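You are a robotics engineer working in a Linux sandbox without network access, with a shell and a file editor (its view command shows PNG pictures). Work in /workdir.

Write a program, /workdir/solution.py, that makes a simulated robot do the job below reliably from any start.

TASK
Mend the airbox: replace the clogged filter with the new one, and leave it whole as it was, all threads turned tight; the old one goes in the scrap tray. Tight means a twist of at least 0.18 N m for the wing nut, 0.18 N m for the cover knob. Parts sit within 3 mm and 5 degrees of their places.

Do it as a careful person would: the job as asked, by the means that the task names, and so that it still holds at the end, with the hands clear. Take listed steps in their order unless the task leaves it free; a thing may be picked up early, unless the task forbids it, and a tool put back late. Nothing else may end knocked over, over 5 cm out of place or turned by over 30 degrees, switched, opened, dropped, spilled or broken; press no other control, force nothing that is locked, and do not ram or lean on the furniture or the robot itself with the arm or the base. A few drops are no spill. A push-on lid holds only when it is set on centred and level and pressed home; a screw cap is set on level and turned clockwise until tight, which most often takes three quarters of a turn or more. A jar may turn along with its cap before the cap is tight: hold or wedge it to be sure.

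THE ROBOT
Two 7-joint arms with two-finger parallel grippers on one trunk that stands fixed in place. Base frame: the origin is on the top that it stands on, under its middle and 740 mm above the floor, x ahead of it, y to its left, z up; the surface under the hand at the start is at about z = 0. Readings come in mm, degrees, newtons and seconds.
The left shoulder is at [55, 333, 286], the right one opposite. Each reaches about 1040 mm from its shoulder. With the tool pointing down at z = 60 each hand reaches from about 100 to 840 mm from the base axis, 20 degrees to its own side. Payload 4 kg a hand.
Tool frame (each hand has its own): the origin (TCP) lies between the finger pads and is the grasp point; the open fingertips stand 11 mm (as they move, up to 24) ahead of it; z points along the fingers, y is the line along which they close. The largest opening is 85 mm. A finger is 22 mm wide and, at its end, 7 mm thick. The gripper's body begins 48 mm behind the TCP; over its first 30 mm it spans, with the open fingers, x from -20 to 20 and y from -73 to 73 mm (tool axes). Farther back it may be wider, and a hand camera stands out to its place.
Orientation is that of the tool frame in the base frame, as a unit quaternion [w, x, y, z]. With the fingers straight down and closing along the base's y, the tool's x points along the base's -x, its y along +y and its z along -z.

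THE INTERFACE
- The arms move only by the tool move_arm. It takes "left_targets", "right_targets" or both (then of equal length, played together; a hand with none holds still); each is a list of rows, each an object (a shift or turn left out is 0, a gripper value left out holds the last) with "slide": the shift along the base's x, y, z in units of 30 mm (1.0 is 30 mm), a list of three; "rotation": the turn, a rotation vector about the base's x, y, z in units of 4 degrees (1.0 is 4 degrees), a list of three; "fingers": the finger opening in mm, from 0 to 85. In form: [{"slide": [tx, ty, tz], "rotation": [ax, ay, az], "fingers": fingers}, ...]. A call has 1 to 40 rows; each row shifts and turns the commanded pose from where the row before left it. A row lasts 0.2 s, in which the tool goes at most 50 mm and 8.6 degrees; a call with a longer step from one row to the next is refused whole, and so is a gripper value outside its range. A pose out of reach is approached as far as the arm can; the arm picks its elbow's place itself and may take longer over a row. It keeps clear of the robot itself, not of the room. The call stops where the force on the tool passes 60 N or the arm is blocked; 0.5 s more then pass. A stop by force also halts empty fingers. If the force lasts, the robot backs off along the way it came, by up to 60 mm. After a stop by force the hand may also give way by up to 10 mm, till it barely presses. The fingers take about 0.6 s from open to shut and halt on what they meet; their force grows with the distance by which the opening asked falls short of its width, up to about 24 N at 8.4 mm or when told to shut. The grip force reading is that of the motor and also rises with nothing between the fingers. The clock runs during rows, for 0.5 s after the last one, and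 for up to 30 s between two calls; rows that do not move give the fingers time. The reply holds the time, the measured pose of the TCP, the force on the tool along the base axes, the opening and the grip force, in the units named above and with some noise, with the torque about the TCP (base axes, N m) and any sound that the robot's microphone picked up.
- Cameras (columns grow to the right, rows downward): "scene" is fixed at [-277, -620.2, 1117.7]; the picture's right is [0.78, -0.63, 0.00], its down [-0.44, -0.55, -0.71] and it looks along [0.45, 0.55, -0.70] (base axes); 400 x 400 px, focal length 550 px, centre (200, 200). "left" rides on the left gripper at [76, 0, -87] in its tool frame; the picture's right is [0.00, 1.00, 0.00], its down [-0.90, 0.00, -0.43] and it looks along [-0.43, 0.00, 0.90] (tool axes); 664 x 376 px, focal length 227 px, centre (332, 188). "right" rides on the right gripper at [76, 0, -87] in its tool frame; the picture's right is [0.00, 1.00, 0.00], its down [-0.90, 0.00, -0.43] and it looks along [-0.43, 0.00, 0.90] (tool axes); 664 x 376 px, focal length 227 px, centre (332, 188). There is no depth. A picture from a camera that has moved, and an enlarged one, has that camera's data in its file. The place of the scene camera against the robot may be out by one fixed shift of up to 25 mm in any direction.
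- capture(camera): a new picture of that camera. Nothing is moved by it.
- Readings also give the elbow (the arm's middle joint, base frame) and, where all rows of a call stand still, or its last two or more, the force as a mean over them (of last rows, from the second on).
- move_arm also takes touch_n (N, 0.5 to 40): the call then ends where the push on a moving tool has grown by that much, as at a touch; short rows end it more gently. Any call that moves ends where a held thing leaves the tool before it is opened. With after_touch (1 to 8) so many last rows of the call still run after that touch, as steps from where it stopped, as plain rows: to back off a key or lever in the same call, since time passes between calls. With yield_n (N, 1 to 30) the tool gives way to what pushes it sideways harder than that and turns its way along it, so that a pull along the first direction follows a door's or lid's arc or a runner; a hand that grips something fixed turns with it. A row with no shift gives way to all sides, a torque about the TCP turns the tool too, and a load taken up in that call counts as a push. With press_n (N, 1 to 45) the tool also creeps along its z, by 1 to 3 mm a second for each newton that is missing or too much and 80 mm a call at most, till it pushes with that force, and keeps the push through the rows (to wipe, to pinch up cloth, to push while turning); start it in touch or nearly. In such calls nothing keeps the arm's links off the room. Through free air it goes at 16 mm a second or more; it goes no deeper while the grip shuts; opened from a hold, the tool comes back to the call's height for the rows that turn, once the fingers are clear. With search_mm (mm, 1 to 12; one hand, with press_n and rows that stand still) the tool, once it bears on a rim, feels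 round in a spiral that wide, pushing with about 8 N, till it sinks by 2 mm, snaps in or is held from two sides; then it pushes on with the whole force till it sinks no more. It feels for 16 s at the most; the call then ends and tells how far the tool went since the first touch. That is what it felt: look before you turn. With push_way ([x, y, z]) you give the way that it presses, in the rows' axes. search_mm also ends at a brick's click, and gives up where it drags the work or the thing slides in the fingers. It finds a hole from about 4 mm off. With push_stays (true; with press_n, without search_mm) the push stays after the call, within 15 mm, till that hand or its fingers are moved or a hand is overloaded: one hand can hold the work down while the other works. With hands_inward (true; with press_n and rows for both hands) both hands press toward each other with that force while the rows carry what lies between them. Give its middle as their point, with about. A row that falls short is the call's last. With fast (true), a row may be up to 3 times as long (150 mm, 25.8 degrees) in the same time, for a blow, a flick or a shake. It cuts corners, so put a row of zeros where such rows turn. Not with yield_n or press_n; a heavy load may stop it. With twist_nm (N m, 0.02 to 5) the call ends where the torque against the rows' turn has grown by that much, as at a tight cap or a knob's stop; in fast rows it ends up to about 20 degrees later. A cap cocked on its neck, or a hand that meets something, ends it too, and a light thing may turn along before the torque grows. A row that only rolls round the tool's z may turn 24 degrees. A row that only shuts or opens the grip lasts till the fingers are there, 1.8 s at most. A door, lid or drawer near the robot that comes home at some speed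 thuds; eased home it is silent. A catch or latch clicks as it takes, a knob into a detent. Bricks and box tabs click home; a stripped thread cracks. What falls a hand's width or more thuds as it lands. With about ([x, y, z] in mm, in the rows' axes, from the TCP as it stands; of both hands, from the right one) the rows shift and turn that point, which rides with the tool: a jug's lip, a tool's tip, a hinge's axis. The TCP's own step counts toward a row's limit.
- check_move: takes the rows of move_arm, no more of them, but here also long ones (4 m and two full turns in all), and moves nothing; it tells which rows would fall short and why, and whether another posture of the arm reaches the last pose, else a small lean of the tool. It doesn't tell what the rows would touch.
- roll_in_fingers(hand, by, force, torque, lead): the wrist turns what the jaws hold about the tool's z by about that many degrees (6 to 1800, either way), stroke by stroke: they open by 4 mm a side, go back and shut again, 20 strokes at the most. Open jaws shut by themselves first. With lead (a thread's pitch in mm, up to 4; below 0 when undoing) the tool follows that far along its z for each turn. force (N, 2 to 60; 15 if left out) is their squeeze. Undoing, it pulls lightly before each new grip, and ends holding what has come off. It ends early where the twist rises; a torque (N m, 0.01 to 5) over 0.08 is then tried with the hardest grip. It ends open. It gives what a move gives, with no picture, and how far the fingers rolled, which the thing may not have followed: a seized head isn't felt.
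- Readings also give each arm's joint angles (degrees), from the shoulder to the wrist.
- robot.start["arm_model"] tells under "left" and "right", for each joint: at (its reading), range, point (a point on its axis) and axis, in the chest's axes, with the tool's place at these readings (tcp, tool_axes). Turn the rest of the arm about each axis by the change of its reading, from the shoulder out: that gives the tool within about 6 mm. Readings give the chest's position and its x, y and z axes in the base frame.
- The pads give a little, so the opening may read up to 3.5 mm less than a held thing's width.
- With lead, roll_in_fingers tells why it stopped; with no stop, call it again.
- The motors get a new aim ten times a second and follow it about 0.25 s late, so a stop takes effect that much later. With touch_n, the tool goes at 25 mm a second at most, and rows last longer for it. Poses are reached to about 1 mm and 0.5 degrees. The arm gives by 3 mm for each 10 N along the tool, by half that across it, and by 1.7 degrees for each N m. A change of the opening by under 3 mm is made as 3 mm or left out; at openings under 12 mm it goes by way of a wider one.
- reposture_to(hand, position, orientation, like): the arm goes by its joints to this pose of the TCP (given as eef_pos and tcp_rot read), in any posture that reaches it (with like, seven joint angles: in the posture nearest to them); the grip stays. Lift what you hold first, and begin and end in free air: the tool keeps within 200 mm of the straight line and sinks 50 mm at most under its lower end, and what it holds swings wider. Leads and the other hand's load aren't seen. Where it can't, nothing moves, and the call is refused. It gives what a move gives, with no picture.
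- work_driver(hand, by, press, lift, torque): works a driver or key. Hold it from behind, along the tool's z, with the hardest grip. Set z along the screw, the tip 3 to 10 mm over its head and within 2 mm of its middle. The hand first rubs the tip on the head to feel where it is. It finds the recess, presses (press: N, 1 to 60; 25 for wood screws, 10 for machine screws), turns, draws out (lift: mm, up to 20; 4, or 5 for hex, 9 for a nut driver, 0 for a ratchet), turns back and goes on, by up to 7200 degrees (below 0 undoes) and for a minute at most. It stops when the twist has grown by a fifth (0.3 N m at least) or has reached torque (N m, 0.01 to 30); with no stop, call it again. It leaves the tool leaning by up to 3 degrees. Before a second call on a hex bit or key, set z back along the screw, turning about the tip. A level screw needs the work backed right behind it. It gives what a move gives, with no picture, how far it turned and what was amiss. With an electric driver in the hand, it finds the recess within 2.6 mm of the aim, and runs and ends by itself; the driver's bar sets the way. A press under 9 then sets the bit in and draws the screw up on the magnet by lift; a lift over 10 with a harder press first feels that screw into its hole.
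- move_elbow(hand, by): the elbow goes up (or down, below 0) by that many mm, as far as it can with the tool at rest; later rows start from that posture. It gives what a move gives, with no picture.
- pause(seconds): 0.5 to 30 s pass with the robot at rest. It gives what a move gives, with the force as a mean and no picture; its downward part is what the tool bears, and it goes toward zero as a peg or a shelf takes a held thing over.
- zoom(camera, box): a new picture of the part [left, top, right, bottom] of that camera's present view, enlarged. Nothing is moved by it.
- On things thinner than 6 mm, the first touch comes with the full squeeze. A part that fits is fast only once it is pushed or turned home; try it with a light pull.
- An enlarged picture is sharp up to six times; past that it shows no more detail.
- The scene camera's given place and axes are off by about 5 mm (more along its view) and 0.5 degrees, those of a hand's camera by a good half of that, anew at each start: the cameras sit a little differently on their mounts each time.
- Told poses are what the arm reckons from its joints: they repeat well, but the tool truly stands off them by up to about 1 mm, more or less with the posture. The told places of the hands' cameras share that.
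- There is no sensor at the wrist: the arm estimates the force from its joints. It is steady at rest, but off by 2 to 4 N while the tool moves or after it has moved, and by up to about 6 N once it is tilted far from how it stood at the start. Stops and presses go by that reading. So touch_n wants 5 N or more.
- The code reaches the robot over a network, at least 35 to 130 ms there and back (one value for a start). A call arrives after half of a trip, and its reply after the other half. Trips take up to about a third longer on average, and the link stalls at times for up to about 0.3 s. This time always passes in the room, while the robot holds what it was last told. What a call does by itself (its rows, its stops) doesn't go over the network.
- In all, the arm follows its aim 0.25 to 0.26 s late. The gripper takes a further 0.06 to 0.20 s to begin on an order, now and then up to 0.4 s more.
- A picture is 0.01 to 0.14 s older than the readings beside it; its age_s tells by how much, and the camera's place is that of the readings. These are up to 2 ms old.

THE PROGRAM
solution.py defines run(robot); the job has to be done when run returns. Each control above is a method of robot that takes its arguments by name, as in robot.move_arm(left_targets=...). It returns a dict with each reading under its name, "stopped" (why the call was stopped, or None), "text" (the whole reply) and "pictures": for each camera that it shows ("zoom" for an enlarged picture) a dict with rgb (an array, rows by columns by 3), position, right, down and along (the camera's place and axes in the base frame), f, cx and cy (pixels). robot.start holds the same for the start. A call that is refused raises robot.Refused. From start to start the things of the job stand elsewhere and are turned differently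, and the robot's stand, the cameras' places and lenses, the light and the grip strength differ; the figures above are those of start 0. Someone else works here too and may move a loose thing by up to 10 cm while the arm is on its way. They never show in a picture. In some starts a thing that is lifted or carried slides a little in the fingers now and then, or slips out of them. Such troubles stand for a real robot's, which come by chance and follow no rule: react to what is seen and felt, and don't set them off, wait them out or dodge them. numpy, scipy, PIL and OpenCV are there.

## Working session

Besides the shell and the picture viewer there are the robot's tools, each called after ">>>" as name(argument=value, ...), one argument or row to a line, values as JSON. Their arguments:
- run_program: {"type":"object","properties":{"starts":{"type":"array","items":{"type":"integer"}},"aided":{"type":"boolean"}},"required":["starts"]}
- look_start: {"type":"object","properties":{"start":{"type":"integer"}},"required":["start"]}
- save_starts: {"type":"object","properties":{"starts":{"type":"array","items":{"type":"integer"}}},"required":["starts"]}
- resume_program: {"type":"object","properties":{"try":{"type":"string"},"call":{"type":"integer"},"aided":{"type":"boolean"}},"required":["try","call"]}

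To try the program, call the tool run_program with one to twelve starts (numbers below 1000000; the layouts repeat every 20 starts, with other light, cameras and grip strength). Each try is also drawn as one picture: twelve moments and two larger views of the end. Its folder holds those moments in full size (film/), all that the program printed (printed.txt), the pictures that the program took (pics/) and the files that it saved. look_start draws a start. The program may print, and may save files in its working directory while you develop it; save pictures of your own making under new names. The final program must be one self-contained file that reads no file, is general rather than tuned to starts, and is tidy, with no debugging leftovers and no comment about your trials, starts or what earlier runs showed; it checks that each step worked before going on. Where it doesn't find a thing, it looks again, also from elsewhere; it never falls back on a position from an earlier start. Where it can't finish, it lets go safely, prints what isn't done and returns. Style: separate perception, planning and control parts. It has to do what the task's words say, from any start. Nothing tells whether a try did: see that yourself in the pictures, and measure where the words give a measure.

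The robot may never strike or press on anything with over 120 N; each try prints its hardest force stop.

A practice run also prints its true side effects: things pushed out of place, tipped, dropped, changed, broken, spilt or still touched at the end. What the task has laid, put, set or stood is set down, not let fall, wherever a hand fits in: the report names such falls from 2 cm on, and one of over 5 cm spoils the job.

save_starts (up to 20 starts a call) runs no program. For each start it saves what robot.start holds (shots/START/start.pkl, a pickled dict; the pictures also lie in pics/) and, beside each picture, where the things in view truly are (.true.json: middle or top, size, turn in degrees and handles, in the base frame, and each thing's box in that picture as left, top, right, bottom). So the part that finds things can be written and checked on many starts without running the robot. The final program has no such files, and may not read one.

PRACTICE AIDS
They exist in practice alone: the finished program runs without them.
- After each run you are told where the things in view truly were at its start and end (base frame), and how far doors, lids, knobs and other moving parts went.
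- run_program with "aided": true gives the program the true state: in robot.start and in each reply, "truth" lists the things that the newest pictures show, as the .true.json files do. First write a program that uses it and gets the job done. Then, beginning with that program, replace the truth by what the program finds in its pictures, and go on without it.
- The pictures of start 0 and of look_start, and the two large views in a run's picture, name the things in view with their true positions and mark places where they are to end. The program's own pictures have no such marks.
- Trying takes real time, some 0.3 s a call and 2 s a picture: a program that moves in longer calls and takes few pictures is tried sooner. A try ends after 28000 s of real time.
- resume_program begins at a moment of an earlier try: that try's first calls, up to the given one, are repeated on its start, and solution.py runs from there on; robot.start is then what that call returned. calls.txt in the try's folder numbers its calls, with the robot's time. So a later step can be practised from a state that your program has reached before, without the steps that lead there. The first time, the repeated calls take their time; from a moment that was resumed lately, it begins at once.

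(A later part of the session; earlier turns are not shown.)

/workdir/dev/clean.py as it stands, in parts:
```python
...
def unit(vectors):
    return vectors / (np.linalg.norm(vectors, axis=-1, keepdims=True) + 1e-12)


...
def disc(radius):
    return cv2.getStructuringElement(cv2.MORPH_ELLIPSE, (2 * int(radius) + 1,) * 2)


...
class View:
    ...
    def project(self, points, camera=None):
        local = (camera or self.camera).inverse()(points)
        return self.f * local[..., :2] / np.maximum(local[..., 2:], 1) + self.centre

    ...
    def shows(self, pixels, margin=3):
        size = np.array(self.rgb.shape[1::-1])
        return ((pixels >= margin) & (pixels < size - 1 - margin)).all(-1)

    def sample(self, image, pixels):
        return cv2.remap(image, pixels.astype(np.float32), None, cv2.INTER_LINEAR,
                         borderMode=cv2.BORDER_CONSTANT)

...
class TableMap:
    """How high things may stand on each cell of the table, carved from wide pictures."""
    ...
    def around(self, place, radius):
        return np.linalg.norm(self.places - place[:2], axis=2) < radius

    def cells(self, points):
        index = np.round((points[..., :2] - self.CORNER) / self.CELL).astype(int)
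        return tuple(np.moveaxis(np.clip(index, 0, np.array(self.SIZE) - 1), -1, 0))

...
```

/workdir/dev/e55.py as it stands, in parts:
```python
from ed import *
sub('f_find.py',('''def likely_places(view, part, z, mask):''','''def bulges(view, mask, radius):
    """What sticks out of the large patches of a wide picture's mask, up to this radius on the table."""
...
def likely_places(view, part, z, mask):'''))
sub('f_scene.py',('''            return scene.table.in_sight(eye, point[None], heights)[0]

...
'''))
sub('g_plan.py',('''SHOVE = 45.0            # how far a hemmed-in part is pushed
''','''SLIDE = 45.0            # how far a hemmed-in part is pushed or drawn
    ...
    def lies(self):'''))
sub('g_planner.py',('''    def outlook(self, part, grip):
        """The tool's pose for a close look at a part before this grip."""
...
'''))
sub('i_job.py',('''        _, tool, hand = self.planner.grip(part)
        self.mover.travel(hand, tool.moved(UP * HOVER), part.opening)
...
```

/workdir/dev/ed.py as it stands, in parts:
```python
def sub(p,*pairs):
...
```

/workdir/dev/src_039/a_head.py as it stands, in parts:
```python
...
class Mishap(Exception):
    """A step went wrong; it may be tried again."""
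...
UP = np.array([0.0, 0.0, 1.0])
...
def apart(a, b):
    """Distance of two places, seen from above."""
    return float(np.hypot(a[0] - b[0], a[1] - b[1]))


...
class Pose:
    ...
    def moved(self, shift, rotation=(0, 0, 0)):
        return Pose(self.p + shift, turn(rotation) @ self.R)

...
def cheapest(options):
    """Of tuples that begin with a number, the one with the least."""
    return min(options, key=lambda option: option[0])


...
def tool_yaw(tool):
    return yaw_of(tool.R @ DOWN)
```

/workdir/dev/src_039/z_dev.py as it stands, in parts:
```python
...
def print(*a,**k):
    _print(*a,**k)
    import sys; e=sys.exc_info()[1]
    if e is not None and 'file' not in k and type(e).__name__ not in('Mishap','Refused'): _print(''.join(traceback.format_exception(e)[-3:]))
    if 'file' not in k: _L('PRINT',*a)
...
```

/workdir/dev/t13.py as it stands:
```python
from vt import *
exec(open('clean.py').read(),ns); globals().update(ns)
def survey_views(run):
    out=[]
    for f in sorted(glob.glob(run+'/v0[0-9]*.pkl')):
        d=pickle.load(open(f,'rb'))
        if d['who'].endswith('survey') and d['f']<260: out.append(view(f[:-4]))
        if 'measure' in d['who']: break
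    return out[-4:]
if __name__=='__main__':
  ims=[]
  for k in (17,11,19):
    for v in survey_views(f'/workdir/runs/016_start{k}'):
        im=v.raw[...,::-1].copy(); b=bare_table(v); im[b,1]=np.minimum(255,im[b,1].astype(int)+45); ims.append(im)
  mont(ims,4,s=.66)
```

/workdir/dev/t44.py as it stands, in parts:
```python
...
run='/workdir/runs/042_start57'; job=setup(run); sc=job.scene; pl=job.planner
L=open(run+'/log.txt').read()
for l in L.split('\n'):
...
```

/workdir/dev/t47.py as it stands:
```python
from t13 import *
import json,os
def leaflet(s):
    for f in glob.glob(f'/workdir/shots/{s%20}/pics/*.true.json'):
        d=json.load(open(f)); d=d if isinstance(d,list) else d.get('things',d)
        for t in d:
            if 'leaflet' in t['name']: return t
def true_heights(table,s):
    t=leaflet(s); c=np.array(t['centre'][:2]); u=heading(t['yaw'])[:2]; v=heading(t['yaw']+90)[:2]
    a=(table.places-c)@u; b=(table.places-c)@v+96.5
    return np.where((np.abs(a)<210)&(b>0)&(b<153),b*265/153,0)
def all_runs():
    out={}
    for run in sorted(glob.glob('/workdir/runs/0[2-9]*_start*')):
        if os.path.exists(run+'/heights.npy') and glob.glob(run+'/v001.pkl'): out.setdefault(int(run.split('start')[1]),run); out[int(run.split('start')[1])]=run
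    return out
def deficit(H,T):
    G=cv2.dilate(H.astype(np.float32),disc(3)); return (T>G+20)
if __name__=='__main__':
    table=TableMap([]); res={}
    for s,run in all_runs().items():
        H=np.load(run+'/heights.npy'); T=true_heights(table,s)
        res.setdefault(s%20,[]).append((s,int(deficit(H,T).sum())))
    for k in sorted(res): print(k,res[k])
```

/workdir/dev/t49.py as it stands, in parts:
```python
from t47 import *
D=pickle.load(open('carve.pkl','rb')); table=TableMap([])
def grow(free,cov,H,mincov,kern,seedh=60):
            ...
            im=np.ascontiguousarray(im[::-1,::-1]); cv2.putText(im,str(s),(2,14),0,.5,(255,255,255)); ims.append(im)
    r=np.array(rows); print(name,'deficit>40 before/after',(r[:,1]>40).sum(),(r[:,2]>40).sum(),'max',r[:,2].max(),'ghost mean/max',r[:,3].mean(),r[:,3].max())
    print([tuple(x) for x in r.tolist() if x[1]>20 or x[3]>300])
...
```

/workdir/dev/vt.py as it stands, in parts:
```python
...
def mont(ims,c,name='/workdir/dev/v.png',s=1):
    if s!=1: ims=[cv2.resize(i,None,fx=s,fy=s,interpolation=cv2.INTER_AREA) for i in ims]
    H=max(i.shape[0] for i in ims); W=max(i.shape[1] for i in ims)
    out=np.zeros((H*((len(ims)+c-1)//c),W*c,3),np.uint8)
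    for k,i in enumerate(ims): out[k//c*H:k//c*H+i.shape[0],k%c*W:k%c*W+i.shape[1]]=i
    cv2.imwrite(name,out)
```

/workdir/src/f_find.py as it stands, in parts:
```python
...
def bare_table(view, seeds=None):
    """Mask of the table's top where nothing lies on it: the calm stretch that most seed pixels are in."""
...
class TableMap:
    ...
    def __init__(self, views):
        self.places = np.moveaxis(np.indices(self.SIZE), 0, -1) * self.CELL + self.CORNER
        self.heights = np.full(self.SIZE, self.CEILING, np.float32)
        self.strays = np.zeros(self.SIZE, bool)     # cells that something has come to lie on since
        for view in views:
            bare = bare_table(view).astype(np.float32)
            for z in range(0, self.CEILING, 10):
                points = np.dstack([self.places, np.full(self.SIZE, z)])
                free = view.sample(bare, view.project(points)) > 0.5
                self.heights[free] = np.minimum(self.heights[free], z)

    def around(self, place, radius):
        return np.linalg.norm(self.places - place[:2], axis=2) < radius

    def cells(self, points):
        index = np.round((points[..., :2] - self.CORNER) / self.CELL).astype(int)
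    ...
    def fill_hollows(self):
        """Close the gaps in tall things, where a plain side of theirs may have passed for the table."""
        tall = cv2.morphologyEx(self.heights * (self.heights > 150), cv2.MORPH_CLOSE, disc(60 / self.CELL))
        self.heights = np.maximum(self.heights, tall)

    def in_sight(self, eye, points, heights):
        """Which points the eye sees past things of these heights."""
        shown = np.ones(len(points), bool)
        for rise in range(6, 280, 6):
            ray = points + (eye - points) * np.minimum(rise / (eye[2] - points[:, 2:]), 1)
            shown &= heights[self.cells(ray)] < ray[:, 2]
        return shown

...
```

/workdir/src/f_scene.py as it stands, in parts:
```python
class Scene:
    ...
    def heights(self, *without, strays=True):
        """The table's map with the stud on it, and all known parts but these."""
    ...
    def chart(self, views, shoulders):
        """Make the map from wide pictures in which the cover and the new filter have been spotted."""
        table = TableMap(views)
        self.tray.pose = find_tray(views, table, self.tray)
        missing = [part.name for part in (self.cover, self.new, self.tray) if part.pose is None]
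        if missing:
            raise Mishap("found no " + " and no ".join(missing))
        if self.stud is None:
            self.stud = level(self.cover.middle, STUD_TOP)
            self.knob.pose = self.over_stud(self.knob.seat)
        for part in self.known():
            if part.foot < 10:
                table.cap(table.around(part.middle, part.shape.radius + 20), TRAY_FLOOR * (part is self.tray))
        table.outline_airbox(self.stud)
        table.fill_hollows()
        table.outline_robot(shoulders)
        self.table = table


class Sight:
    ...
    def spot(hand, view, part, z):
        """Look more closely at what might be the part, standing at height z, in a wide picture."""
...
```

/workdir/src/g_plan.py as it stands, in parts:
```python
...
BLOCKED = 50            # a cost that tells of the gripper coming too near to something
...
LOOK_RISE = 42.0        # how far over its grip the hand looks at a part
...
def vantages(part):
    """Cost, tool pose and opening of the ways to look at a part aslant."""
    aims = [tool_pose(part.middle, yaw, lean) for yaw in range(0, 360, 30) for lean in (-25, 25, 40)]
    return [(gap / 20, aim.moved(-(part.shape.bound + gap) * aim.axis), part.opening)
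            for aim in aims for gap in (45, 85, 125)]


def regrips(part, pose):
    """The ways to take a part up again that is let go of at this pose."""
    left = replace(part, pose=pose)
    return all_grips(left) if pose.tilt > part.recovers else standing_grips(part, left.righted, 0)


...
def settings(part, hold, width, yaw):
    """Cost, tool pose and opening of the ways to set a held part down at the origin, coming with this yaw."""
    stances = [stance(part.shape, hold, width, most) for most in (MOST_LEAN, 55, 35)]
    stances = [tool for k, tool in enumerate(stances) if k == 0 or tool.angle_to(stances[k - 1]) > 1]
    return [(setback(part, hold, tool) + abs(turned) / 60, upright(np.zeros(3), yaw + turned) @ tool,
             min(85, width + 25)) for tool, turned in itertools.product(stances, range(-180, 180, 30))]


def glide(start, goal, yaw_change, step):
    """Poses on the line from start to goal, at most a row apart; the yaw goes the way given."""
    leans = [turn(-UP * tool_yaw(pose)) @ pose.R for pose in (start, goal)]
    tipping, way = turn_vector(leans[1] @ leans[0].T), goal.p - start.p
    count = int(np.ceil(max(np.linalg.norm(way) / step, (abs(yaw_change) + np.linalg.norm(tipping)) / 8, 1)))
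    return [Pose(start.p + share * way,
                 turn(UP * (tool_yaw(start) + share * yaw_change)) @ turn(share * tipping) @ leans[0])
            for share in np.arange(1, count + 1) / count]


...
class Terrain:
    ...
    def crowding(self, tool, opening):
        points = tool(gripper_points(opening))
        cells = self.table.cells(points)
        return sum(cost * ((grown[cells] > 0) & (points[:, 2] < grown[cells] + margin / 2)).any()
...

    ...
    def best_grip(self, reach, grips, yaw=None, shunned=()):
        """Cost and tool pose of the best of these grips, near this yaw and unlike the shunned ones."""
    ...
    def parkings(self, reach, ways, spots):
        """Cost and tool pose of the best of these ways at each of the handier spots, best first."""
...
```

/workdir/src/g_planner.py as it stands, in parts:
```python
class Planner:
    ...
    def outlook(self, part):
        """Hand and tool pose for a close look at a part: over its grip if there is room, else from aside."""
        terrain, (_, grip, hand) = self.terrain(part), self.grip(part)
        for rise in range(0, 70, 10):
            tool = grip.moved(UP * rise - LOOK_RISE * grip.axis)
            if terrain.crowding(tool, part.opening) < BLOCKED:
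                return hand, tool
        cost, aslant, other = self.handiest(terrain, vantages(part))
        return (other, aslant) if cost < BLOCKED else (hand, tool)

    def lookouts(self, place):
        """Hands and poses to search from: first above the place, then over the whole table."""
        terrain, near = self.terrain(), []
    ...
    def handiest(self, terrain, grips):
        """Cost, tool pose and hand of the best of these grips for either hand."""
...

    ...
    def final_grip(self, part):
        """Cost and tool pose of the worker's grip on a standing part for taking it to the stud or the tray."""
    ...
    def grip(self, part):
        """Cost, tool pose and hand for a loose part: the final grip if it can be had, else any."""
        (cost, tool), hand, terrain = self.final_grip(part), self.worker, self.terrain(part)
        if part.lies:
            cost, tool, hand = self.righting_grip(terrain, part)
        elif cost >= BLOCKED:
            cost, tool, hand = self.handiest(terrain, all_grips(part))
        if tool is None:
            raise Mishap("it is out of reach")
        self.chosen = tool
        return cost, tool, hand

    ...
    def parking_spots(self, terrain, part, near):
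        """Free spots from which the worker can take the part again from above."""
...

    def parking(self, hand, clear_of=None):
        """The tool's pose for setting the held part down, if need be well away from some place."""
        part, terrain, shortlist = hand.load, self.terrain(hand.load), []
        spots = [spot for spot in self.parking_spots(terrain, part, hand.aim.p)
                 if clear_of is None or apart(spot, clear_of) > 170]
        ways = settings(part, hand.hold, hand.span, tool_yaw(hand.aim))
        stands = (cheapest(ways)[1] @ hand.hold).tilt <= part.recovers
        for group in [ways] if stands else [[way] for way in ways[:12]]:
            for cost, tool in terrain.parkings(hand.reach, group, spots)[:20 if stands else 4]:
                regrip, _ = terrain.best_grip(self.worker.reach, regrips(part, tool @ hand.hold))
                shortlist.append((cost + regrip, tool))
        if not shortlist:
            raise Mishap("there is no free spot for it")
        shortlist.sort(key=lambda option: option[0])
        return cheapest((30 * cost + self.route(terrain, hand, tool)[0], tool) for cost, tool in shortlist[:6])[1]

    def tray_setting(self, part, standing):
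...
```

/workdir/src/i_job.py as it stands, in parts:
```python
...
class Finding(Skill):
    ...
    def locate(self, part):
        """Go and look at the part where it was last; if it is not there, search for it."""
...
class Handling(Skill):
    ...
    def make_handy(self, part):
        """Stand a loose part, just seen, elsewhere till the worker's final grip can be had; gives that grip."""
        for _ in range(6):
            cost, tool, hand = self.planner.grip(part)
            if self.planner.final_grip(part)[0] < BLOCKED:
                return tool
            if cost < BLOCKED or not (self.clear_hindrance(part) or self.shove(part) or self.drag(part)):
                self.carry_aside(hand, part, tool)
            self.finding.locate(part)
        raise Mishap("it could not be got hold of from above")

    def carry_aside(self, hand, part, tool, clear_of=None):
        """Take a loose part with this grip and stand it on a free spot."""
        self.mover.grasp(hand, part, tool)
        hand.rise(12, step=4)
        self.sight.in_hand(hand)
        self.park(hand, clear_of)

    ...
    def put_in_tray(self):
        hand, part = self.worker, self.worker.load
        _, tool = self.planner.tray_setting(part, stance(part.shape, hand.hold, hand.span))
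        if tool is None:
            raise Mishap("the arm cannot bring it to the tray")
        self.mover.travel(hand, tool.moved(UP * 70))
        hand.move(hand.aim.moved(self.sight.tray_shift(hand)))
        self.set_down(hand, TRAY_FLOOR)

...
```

View /workdir/dev/v.png

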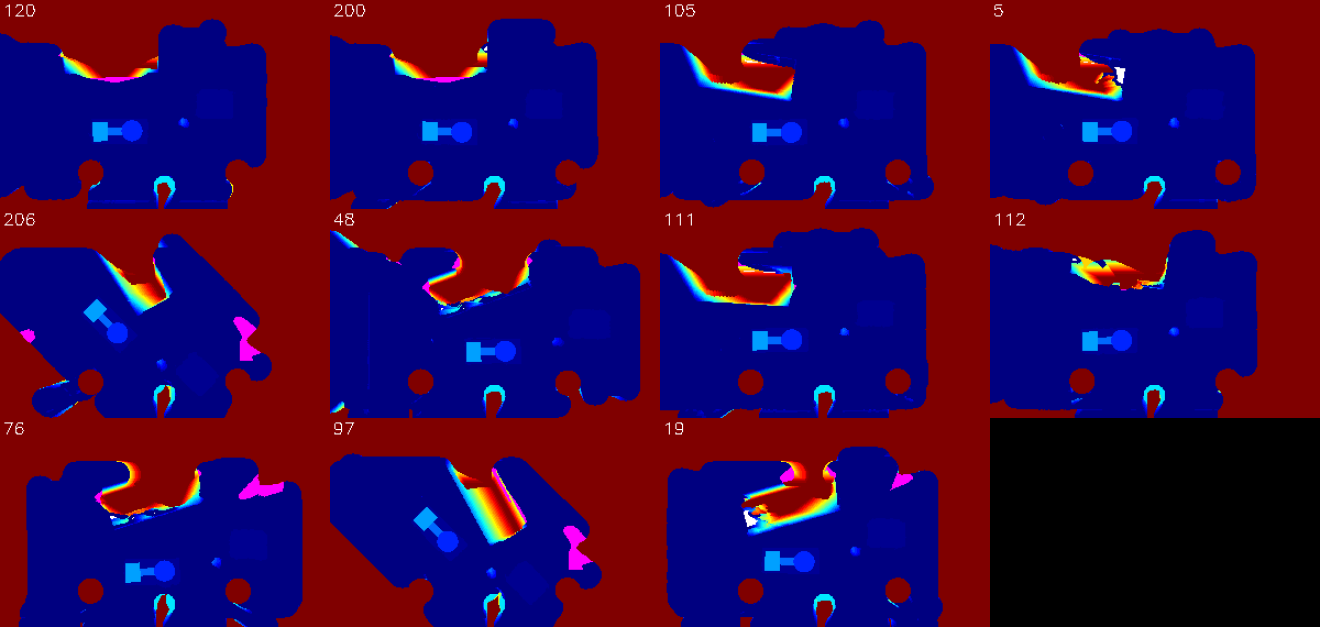

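```bash
cd /workdir; cat > dev/t50.py <<'E'
from t47 import *
import re
D=pickle.load(open('carve.pkl','rb')); table=TableMap([]); R=all_runs()
def stud(s):
    L=open(R[s]+'/log.txt').read(); m=re.findall(r'^CAL \(.*',L,re.M)[-1]; return eval(m[4:],{'array':np.array,'np':np})[3]
def grow(free,cov,H,st,h0,slope,mincov=0):
    tall=H>h0; back=unit(table.places-st[:2]); out=H.copy(); leaning=np.zeros_like(tall)
    for k in range(h0//10,28):
        z=10*k
        leaning|=tall[table.cells(table.places-slope*(z-h0)*back)]
        m=leaning&~tall&~free[k]&(cov[k]>=mincov); out[m]=np.maximum(out[m],z+10)
    return out
def grow2(free,cov,H,st,h0,slope,mincov=0):
    tall=H>h0; back=unit(table.places-st[:2]); out=H.copy(); leaning=np.zeros_like(tall)
    for k in range(h0//10+1,28):
        z=10*k
        leaning|=tall[table.cells(table.places-slope*(z-h0)*back)]
        m=leaning&~free[k]&(cov[k]>=mincov); out[m]=np.maximum(out[m],z+10)
    return out
ims=[]
S={s:stud(s) for s in D}
for name,args in {'a':(80,.65),'b':(80,.8),'c':(80,.8,1),'d':(80,1.0,1),'e':(80,1.0,2)}.items():
    rows=[]
    for s,(free,cov,H) in sorted(D.items(),key=lambda t:t[0]%20):
        free=np.unpackbits(free)[:cov.size].reshape(cov.shape)>0
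        T=true_heights(table,s); G=grow2(free,cov,H,S[s],*args)
        ghost=(G>H+20)&(cv2.dilate(T.astype(np.float32),disc(4))==0)&(H<10)
        near=table.around(S[s],420)&(table.places[...,0]>100)
        rows.append((s,int(deficit(H,T).sum()),int(deficit(G,T).sum()),int((ghost&near).sum())))
        if name=='c' and s in(5,105,48,111,112,76,19,97,206,120,41,30,72,138,108,69):
            im=cv2.applyColorMap(np.clip(G,0,255).astype(np.uint8),cv2.COLORMAP_JET); im[ghost]=(255,0,255); im[deficit(G,T)]=255
            im=np.ascontiguousarray(im[::-1,::-1]); cv2.putText(im,str(s),(2,14),0,.5,(255,255,255)); ims.append(im)
    r=np.array(rows); print(name,'deficit>40 before/after',(r[:,1]>40).sum(),(r[:,2]>40).sum(),'max',r[:,2].max(),'ghost mean/max',r[:,3].mean(),r[:,3].max())
    print([tuple(x) for x in r.tolist() if x[2]>10 or x[3]>200])
mont(ims,4,s=1.1)
E
cd dev; time python3 t50.py
```

```text
a deficit>40 before/after 11 4 max 209 ghost mean/max 157.3125 589
[(125, 9, 0, 349), (46, 0, 0, 500), (106, 0, 0, 501), (126, 0, 0, 535), (66, 1, 0, 486), (86, 0, 0, 485), (206, 0, 0, 476), (26, 0, 0, 491), (48, 526, 209, 27), (108, 171, 21, 51), (109, 1, 1, 281), (49, 0, 0, 234), (69, 0, 0, 245), (209, 0, 0, 268), (31, 9, 0, 228), (51, 14, 0, 303), (71, 6, 0, 232), (211, 8, 0, 256), (112, 294, 121, 21), (72, 223, 171, 19), (76, 269, 119, 48), (57, 0, 0, 497), (117, 0, 0, 420), (137, 0, 0, 512), (77, 0, 0, 350), (97, 0, 0, 589), (217, 0, 0, 577), (139, 1, 0, 370), (79, 35, 0, 506), (19, 291, 7, 489)]
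b deficit>40 before/after 11 4 max 211 ghost mean/max 166.7 596
[(125, 9, 0, 357), (65, 433, 0, 428), (46, 0, 0, 503), (106, 0, 0, 508), (126, 0, 0, 532), (66, 1, 0, 492), (86, 0, 0, 489), (206, 0, 0, 480), (26, 0, 0, 492), (48, 526, 211, 28), (108, 171, 11, 51), (109, 1, 1, 300), (49, 0, 0, 250), (69, 0, 0, 259), (209, 0, 0, 286), (31, 9, 0, 227), (51, 14, 0, 300), (111, 465, 0, 373), (71, 6, 0, 231), (211, 8, 0, 258), (112, 294, 121, 20), (72, 223, 171, 17), (76, 269, 120, 48), (57, 0, 0, 512), (117, 0, 0, 424), (137, 0, 0, 515), (77, 0, 0, 352), (97, 0, 0, 596), (217, 0, 0, 581), (139, 1, 0, 372), (79, 35, 0, 508), (19, 291, 1, 491)]
c deficit>40 before/after 11 4 max 211 ghost mean/max 129.4875 589
[(46, 0, 0, 408), (106, 0, 0, 406), (126, 0, 0, 429), (66, 1, 0, 399), (86, 0, 0, 406), (206, 0, 0, 392), (26, 0, 0, 402), (48, 526, 211, 27), (108, 171, 11, 50), (109, 1, 1, 255), (49, 0, 0, 212), (69, 0, 0, 227), (209, 0, 0, 244), (112, 294, 124, 19), (72, 223, 171, 15), (76, 269, 120, 48), (57, 0, 0, 510), (117, 0, 0, 424), (137, 0, 0, 514), (77, 0, 0, 352), (97, 0, 0, 589), (217, 0, 0, 575), (139, 1, 0, 333), (79, 35, 0, 295), (19, 291, 1, 449)]
d deficit>40 before/after 11 4 max 209 ghost mean/max 138.625 592
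[(125, 9, 0, 237), (46, 0, 0, 455), (106, 0, 0, 453), (126, 0, 0, 485), (66, 1, 0, 434), (86, 0, 0, 445), (206, 0, 0, 433), (26, 0, 0, 448), (48, 526, 209, 24), (109, 1, 0, 268), (49, 0, 0, 223), (69, 0, 0, 237), (209, 0, 0, 259), (112, 294, 122, 21), (72, 223, 171, 15), (76, 269, 118, 46), (57, 0, 0, 516), (117, 0, 0, 426), (137, 0, 0, 515), (77, 0, 0, 361), (97, 0, 0, 592), (217, 0, 0, 580), (139, 1, 0, 331), (79, 35, 0, 290), (19, 291, 0, 450)]
e deficit>40 before/after 11 4 max 209 ghost mean/max 61.1375 487
[(105, 648, 21, 0), (65, 433, 18, 2), (48, 526, 209, 10), (111, 465, 21, 0), (112, 294, 132, 0), (72, 223, 172, 0), (76, 269, 118, 39), (57, 0, 0, 469), (117, 0, 0, 381), (137, 0, 0, 447), (77, 0, 0, 354), (97, 0, 0, 484), (217, 0, 0, 487)]
real	0m5.597s
user	0m5.567s
sys	0m0.207s
```

View /workdir/dev/v.png

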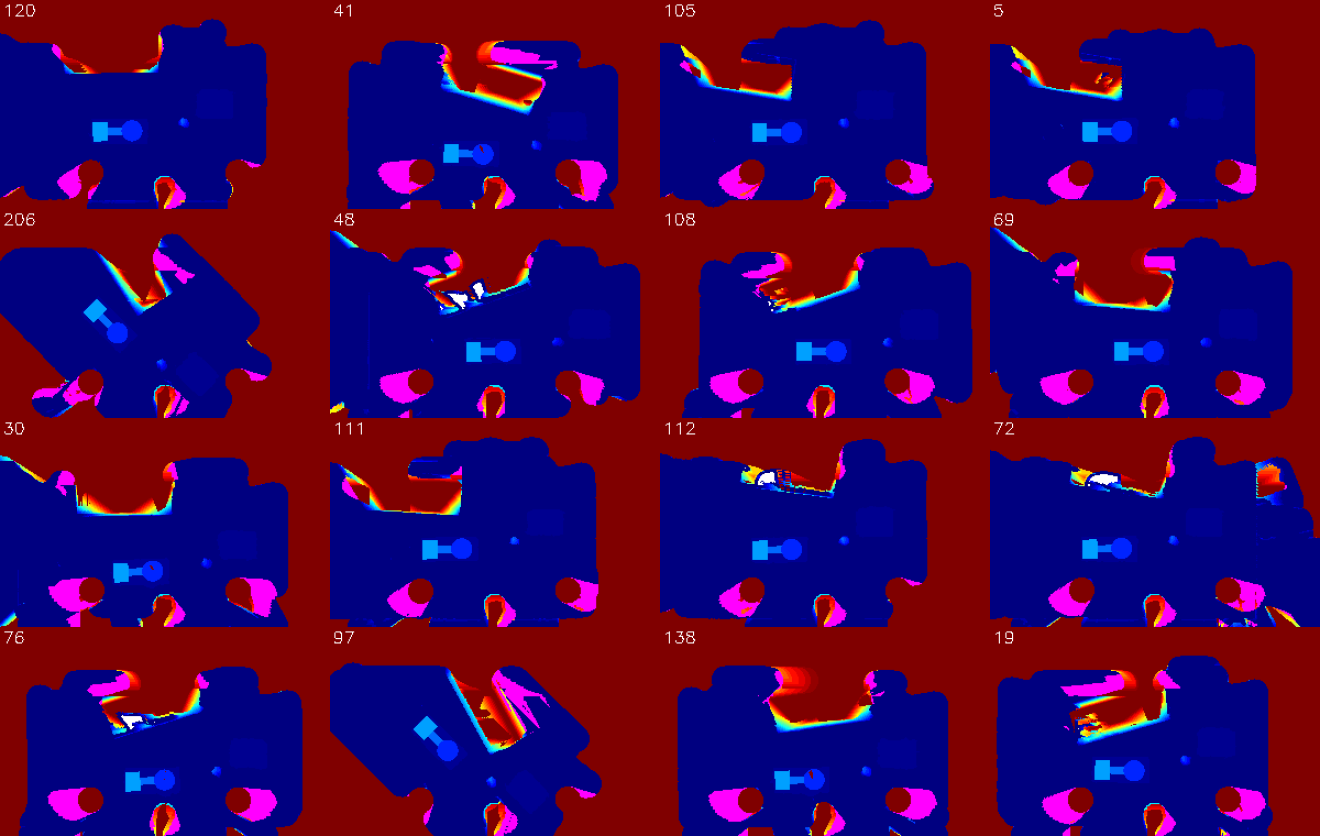

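```bash
cd /workdir; cat > dev/t51.py <<'E'
from t47 import *
import re
D=pickle.load(open('carve.pkl','rb')); table=TableMap([]); R=all_runs()
def stud(s):
    L=open(R[s]+'/log.txt').read(); m=re.findall(r'^CAL \(.*',L,re.M)[-1]; return eval(m[4:],{'array':np.array,'np':np})[3]
def grow(free,cov,H,st,h0,kern,far,depth):
    solid=~free&(cov>=2)
    things=table.around(st,far)&(table.places[...,0]>st[0]+60)&(H>0)
    back=unit(table.places-st[:2])
    behind=np.any([things[table.cells(table.places-t*back)] for t in range(0,depth,5)],0)
    layer=things&(H>h0); out=H.copy()
    for k in range(h0//10,28):
        layer=(cv2.dilate(layer.astype(np.uint8),kern)>0)&solid[k]&behind
        out[layer]=np.maximum(out[layer],10*k+10)
    return out
ims=[]
S={s:stud(s) for s in D}
o3=np.ones((3,3),np.uint8)
for name,args in {'a':(80,o3,450,160),'b':(80,disc(2),450,160),'c':(80,disc(2),450,140),'d':(50,disc(2),450,140),'e':(50,o3,450,140),'f':(80,disc(3),450,140)}.items():
    rows=[]
    for s,(free,cov,H) in sorted(D.items(),key=lambda t:t[0]%20):
        free=np.unpackbits(free)[:cov.size].reshape(cov.shape)>0
        T=true_heights(table,s); G=grow(free,cov,H,S[s],*args)
        ghost=(G>H+20)&(cv2.dilate(T.astype(np.float32),disc(4))==0)&(H<10)
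        near=table.around(S[s],480)&(table.places[...,0]>100)
        rows.append((s,int(deficit(H,T).sum()),int(deficit(G,T).sum()),int((ghost&near).sum())))
        if name=='c' and s in(5,105,48,111,112,76,19,97,206,120,41,30,72,138,108,69):
            im=cv2.applyColorMap(np.clip(G,0,255).astype(np.uint8),cv2.COLORMAP_JET); im[ghost]=(255,0,255); im[deficit(G,T)]=255
            im=np.ascontiguousarray(im[::-1,::-1]); cv2.putText(im,str(s),(2,14),0,.5,(255,255,255)); ims.append(im)
    r=np.array(rows); print(name,'deficit>40 before/after',(r[:,1]>40).sum(),(r[:,2]>40).sum(),'max',r[:,2].max(),'ghost mean/max',r[:,3].mean(),r[:,3].max())
    print([tuple(x) for x in r.tolist() if x[2]>20 or x[3]>100])
mont(ims,4,s=1.1)
E
cd dev; time python3 t51.py
```

```text
a deficit>40 before/after 11 2 max 93 ghost mean/max 35.4875 221
[(105, 648, 21, 10), (5, 575, 76, 18), (68, 0, 0, 124), (111, 465, 21, 19), (136, 0, 0, 119), (57, 0, 0, 201), (117, 0, 0, 131), (137, 0, 0, 151), (77, 0, 0, 160), (97, 0, 0, 180), (217, 0, 0, 221), (139, 1, 0, 135), (19, 291, 93, 210)]
b deficit>40 before/after 11 1 max 56 ghost mean/max 44.1375 270
[(105, 648, 21, 27), (28, 34, 0, 120), (48, 526, 1, 126), (68, 0, 0, 144), (111, 465, 21, 38), (136, 0, 0, 129), (57, 0, 0, 239), (117, 0, 0, 152), (137, 0, 0, 172), (77, 0, 0, 179), (97, 0, 0, 207), (217, 0, 0, 244), (139, 1, 0, 169), (19, 291, 56, 270)]
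c deficit>40 before/after 11 1 max 56 ghost mean/max 43.875 270
[(105, 648, 21, 12), (28, 34, 0, 120), (48, 526, 1, 126), (68, 0, 0, 144), (111, 465, 21, 38), (136, 0, 0, 129), (57, 0, 0, 239), (117, 0, 0, 152), (137, 0, 0, 172), (77, 0, 0, 179), (97, 0, 0, 207), (217, 0, 0, 244), (139, 1, 0, 169), (19, 291, 56, 270)]
d deficit>40 before/after 11 1 max 43 ghost mean/max 73.0625 369
[(202, 0, 0, 212), (105, 648, 21, 19), (46, 0, 0, 117), (106, 0, 0, 114), (126, 0, 0, 105), (86, 0, 0, 106), (206, 0, 0, 130), (26, 0, 0, 133), (28, 34, 0, 130), (48, 526, 0, 143), (108, 171, 2, 101), (68, 0, 0, 172), (111, 465, 21, 84), (136, 0, 0, 136), (57, 0, 0, 345), (117, 0, 0, 268), (137, 0, 0, 306), (77, 0, 0, 304), (97, 0, 0, 348), (217, 0, 0, 369), (18, 0, 0, 112), (139, 1, 0, 219), (79, 35, 0, 117), (19, 291, 43, 356)]
e deficit>40 before/after 11 2 max 78 ghost mean/max 61.7625 349
[(202, 0, 0, 115), (105, 648, 21, 14), (5, 575, 45, 37), (46, 0, 0, 110), (26, 0, 0, 120), (68, 0, 0, 145), (111, 465, 21, 50), (136, 0, 0, 127), (57, 0, 0, 330), (117, 0, 0, 257), (137, 0, 0, 291), (77, 0, 0, 287), (97, 0, 0, 324), (217, 0, 0, 349), (139, 1, 0, 180), (79, 35, 0, 102), (19, 291, 78, 298)]
f deficit>40 before/after 11 0 max 39 ghost mean/max 49.075 293
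[(105, 648, 21, 19), (28, 34, 0, 132), (48, 526, 0, 144), (108, 171, 2, 115), (68, 0, 0, 177), (111, 465, 21, 64), (136, 0, 0, 129), (57, 0, 0, 241), (117, 0, 0, 159), (137, 0, 0, 178), (77, 0, 0, 182), (97, 0, 0, 217), (217, 0, 0, 259), (139, 1, 0, 181), (79, 35, 0, 103), (19, 291, 39, 293)]
real	0m8.926s
user	0m8.481s
sys	0m0.627s
```

View /workdir/dev/v.png

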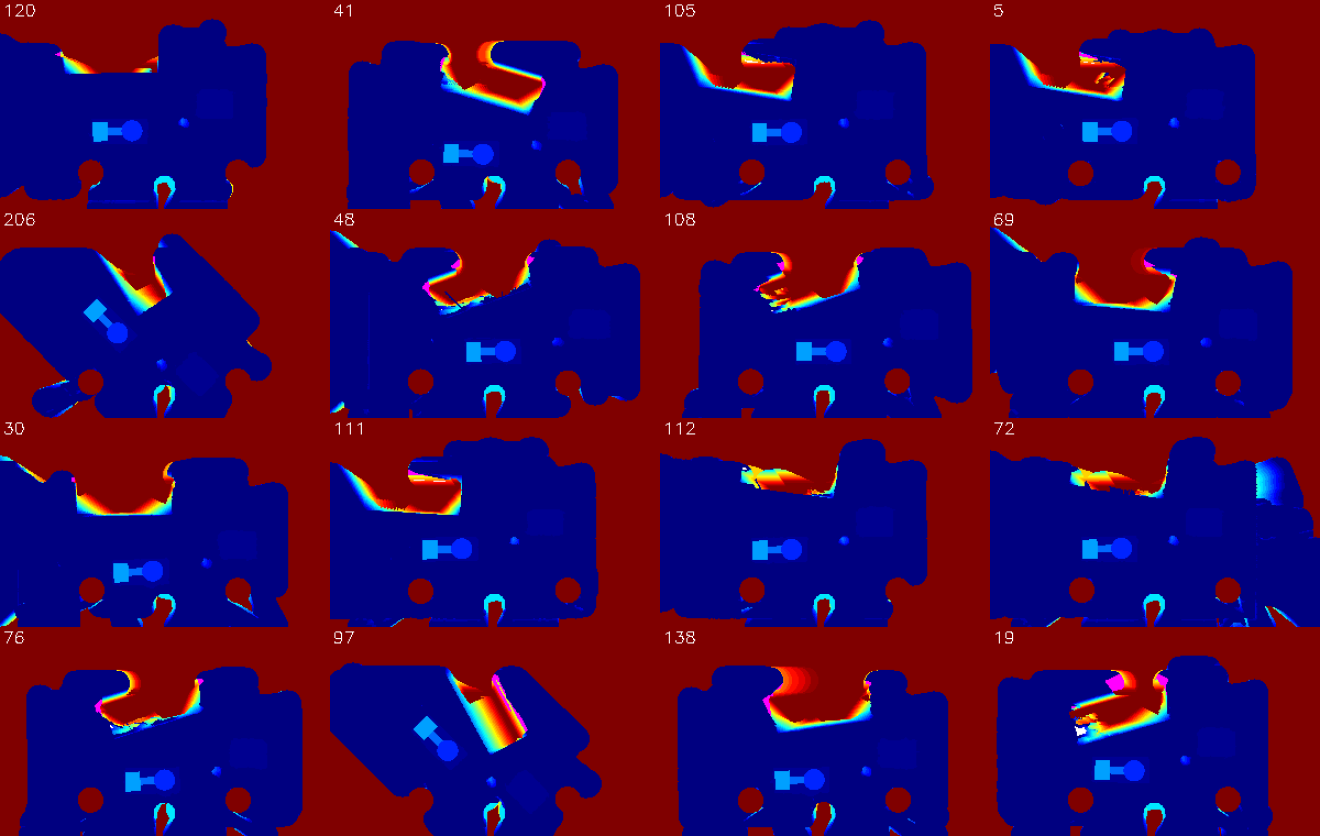

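```bash
cd /workdir; cat > dev/t52.py <<'E'
from t47 import *
import re
D=pickle.load(open('carve.pkl','rb')); table=TableMap([]); R=all_runs()
def stud(s):
    L=open(R[s]+'/log.txt').read(); m=re.findall(r'^CAL \(.*',L,re.M)[-1]; return eval(m[4:],{'array':np.array,'np':np})[3]
def fill(H):
    return np.maximum(H,cv2.morphologyEx(H*(H>150),cv2.MORPH_CLOSE,disc(12)))
def grow(free,cov,H,st,h0,kern,slope,mode):
    solid=~free&(cov>=2)
    if mode:
        raw=np.float32(np.where(free.any(0),10*free.argmax(0),280)); H=np.where((table.places[...,0]>st[0]+60)&(H>72),np.minimum(raw,H),H)
    things=table.around(st,450)&(table.places[...,0]>st[0]+60)&(H>0)
    back=unit(table.places-st[:2])
    depth=np.max([t*things[table.cells(table.places-t*back)] for t in range(0,150,5)],0)
    layer=things&(H>h0); out=H.copy()
    for k in range(h0//10,28):
        layer=(cv2.dilate(layer.astype(np.uint8),kern)>0)&solid[k]&(depth>=slope*10*k)
        out[layer]=np.maximum(out[layer],10*k+10)
    return fill(out) if mode==2 else out
ims=[]
S={s:stud(s) for s in D}
o3=np.ones((3,3),np.uint8)
for name,args in {'0':(80,disc(3),0.01,0),'a':(80,disc(3),.5,0),'b':(80,disc(3),.4,0),'c':(80,disc(3),.5,1),'d':(80,disc(3),.5,2),'e':(80,disc(5),.5,1),'f':(80,disc(5),.5,2)}.items():
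    rows=[]
    for s,(free,cov,H) in sorted(D.items(),key=lambda t:t[0]%20):
        free=np.unpackbits(free)[:cov.size].reshape(cov.shape)>0
        T=true_heights(table,s); G=grow(free,cov,H,S[s],*args)
        ghost=(G>H+20)&(cv2.dilate(T.astype(np.float32),disc(4))==0)&(H<10)
        near=table.around(S[s],480)&(table.places[...,0]>100)
        steep=(G>np.maximum(H,T)+50)&(T>0)&(T<150)
        rows.append((s,int(deficit(H,T).sum()),int(deficit(G,T).sum()),int((ghost&near).sum()),int(steep.sum())))
        if name=='f' and s in(5,105,48,111,112,76,19,97,206,120,41,30,72,138,108,69):
            im=cv2.applyColorMap(np.clip(G,0,255).astype(np.uint8),cv2.COLORMAP_JET); im[ghost]=(255,0,255); im[deficit(G,T)]=255
            im=np.ascontiguousarray(im[::-1,::-1]); cv2.putText(im,str(s),(2,14),0,.5,(255,255,255)); ims.append(im)
    r=np.array(rows); print(name,'deficit>40 before/after',(r[:,1]>40).sum(),(r[:,2]>40).sum(),'max',r[:,2].max(),'ghost',r[:,3].mean(),r[:,3].max(),'steep',r[:,4].mean(),r[:,4].max())
    print([tuple(x) for x in r.tolist() if x[2]>30])
mont(ims,4,s=1.1)
E
cd dev; time python3 t52.py
```

```text
0 deficit>40 before/after 11 0 max 39 ghost 49.5625 293 steep 310.225 837
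[(19, 291, 39, 293, 242)]
a deficit>40 before/after 11 1 max 50 ghost 48.4875 293 steep 9.8875 151
[(72, 223, 35, 0, 0), (19, 291, 50, 293, 0)]
b deficit>40 before/after 11 1 max 46 ghost 48.675 293 steep 37.375 292
[(19, 291, 46, 293, 26)]
c deficit>40 before/after 11 3 max 50 ghost 38.675 256 steep 9.8875 151
[(200, 64, 49, 5, 0), (112, 294, 38, 0, 0), (72, 223, 36, 0, 0), (75, 38, 50, 0, 0), (19, 291, 50, 26, 0)]
d deficit>40 before/after 11 1 max 50 ghost 78.725 465 steep 15.85 249
[(112, 294, 31, 0, 6), (72, 223, 36, 0, 2), (19, 291, 50, 207, 5)]
e deficit>40 before/after 11 2 max 50 ghost 49.325 276 steep 10.8 152
[(200, 64, 49, 5, 0), (112, 294, 33, 0, 0), (75, 38, 50, 0, 0)]
f deficit>40 before/after 11 0 max 30 ghost 93.4625 474 steep 17.325 250
[]
real	0m16.835s
user	0m14.216s
sys	0m2.676s
```

```bash
cd /workdir/dev; cp -r ../src src_042; cat > e56.py <<'E'
from ed import sub
sub('f_find.py',
(('''        self.heights = np.full(self.SIZE, self.CEILING, np.float32)''','''    def around(self, place, radius):'''),
'''        self.strays = np.zeros(self.SIZE, bool)     # cells that something has come to lie on since
        free, shown = np.zeros((2, self.CEILING // 10, *self.SIZE), np.uint8)
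        for view in views:
            bare = bare_table(view).astype(np.float32)
            for k in range(len(free)):
                pixels = view.project(np.dstack([self.places, np.full(self.SIZE, 10 * k)]))
                free[k] += view.sample(bare, pixels) > 0.5
                shown[k] += view.shows(pixels)
        self.heights = np.float32(np.where(free.any(0), 10 * free.argmax(0), self.CEILING))
        self.solid = (free == 0) & (shown > 1)      # at every 10 mm of height: where something may well be

'''),
('''    def in_sight(self''','''    def add_overhangs(self, stud):
        """Let tall things beyond the stud lean back as far as the pictures allow; some of these look under them."""
        things = (self.heights > 0) & self.around(stud, 450) & (self.places[..., 0] > stud[0] + 60)
        back = unit(self.places - stud[:2])
        depth = np.max([step * things[self.cells(self.places - step * back)] for step in range(0, 150, 5)], 0)
        layer = things & (self.heights > 80)
        for z in range(80, self.CEILING, 10):
            layer = self.solid[z // 10] & (depth >= z / 2) & (cv2.dilate(np.uint8(layer), disc(4)) > 0)
            self.heights[layer] = np.maximum(self.heights[layer], z + 10)

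    def in_sight(self'''))
sub('f_scene.py',('''        table.fill_hollows()
''','''        table.fill_hollows()
        table.add_overhangs(self.stud)
'''))
sub('g_planner.py',
('''        """Hand and tool pose for a close look at a part: over its grip if there is room, else from aside."""
        terrain, (_, grip, hand) = self.terrain(part), self.grip(part)
        for rise in range(0, 70, 10):
            tool = grip.moved(UP * rise - LOOK_RISE * grip.axis)
            if terrain.crowding(tool, part.opening) < BLOCKED:
                return hand, tool
        cost, aslant, other = self.handiest(terrain, vantages(part))
        return (other, aslant) if cost < BLOCKED else (hand, tool)
''','''        """Hand and tool pose for a close look at a part: over its grip if there is room, else from aside."""
        terrain, (_, grip, hand) = self.terrain(part), self.grip(part)
        tools = [grip.moved(UP * rise - LOOK_RISE * grip.axis) for rise in range(0, 70, 10)] if grip else []
        for tool in tools:
            if terrain.crowding(tool, part.opening) < BLOCKED:
                return hand, tool
        cost, aslant, other = self.handiest(terrain, vantages(part))
        if cost >= BLOCKED and not tools:
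            raise Mishap("no camera can get near it")
        return (other, aslant) if cost < BLOCKED else (hand, tools[-1])
'''),
('''        """Cost, tool pose and hand for a loose part: the final grip if it can be had, else any."""''',
 '''        """Cost, tool pose and hand for a loose part: the final grip if it can be had, else any within reach."""'''),
('''        if tool is None:
            raise Mishap("it is out of reach")
        self.chosen = tool
''','''        self.chosen = tool
'''),
(('''    def parking(self, hand, clear_of=None):''','''        shortlist.sort(key'''),
'''    def parking(self, hand, clear_of=None):
        """The tool's pose for setting the held part down, if need be well away from some place."""
        part, terrain, options = hand.load, self.terrain(hand.load), []
        spots = self.parking_spots(terrain, part, hand.aim.p)
        if spots and clear_of is not None:
            least = min(170, 0.9 * max(apart(spot, clear_of) for spot in spots))
            spots = [spot for spot in spots if apart(spot, clear_of) > least]
        ways = settings(part, hand.hold, hand.span, tool_yaw(hand.aim))
        if (cheapest(ways)[1] @ hand.hold).tilt > part.recovers:    # it will lie, and the yaw decides the next grip
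            options = [option for way in ways[:12] for option in terrain.parkings(hand.reach, [way], spots)[:4]]
        options = unblocked(options) or terrain.parkings(hand.reach, ways, spots)[:20]
        shortlist = [(cost + terrain.best_grip(self.worker.reach, regrips(part, tool @ hand.hold))[0], tool)
                     for cost, tool in unblocked(options) or options]
        if not shortlist:
            raise Mishap("there is no free spot for it")
'''))
sub('g_plan.py',('''def glide(start''','''def unblocked(options):
    return [option for option in options if option[0] < BLOCKED]


def glide(start'''))
sub('i_job.py',
(('''        for _ in range(6):
            cost, tool, hand = self.planner.grip(part)''','''        raise Mishap("it could not be got hold'''),
'''        remedies = iter(2 * [self.clear_hindrance, self.shove, self.drag])      # each gets two turns at most
        for _ in range(10):
            cost, tool, hand = self.planner.grip(part)
            if self.planner.final_grip(part)[0] < BLOCKED:
                return tool
            if cost < BLOCKED or not any(remedy(part) for remedy in remedies):
                self.carry_aside(hand, part, tool)
            self.finding.locate(part)
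'''),
('''        """Take a loose part with this grip and stand it on a free spot."""
''','''        """Take a loose part with this grip and stand it on a free spot."""
        if tool is None:
            raise Mishap("it is out of reach")
'''))
E
python3 e56.py && cd .. && dev/build.sh && python3 dev/unused.py | grep -v free; grep -n "def unit" -A4 src/a_head.py; grep -n "def cheapest" -A4 src/*.py; grep -n "class Pose" -A12 src/a_head.py | head -30
```

```text
2200 /workdir/dev/clean.py
unused []
undefined []
58:def unit(vectors):
59-    return vectors / (np.linalg.norm(vectors, axis=-1, keepdims=True) + 1e-12)
60-
61-
62-def apart(a, b):
src/a_head.py:110:def cheapest(options):
src/a_head.py-111-    """Of tuples that begin with a number, the one with the least."""
src/a_head.py-112-    return min(options, key=lambda option: option[0])
src/a_head.py-113-
src/a_head.py-114-
71:class Pose:
72-    """A rigid frame; calling it carries points from the frame to its parent."""
73-
74-    def __init__(self, p=(0, 0, 0), R=None):
75-        self.p = np.array(p, float)
76-        self.R = np.eye(3) if R is None else R
77-
78-    def __call__(self, points):
79-        return np.asarray(points, float) @ self.R.T + self.p
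80-
81-    def __matmul__(self, other):
82-        return Pose(self(other.p), self.R @ other.R)
83-
```

```bash
cd /workdir; cat > dev/t53.py <<'E'
from t47 import *
import re,time
from multiprocessing import Pool
R=all_runs()
def one(s):
    cv2.setNumThreads(1)
    run=R[s]; views=survey_views(run)
    if len(views)<4: return None
    L=open(run+'/log.txt').read(); m=re.findall(r'^CAL \(.*',L,re.M)[-1]; st=eval(m[4:],{'array':np.array,'np':np})[3]
    t0=time.time(); table=TableMap(views); H=np.load(run+'/heights.npy'); table.heights=H.copy(); table.add_overhangs(st); G=table.heights; dt=time.time()-t0
    T=true_heights(table,s); ghost=(G>H+20)&(cv2.dilate(T.astype(np.float32),disc(4))==0)&(H<10)
    steep=(G>np.maximum(H,T)+50)&(T>0)&(T<150)
    im=cv2.applyColorMap(np.clip(G,0,255).astype(np.uint8),cv2.COLORMAP_JET); im[ghost]=(255,0,255); im[deficit(G,T)]=255
    im=np.ascontiguousarray(im[::-1,::-1]); cv2.putText(im,str(s),(2,14),0,.5,(255,255,255))
    return (s,int(deficit(H,T).sum()),int(deficit(G,T).sum()),int(ghost.sum()),int(steep.sum()),dt),im
if __name__=='__main__':
    res=[r for r in Pool(4).map(one,list(R)) if r]; r=np.array([x[0] for x in res])
    print('deficit>40',(r[:,1]>40).sum(),(r[:,2]>40).sum(),'max',r[:,2].max(),'ghost',r[:,3].mean(),r[:,3].max(),'steep',r[:,4].mean(),r[:,4].max(),r[:,5].max())
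    mont([x[1] for x in sorted(res,key=lambda x:-x[0][3]-2*x[0][4])[:16]],4,s=1.1)
E
cd dev; time python3 t53.py
```

```text
deficit>40 11 1 max 49.0 ghost 138.75 813.0 steep 10.85 152.0 0.808215856552124
real	0m17.700s
user	0m33.433s
sys	0m1.445s
```

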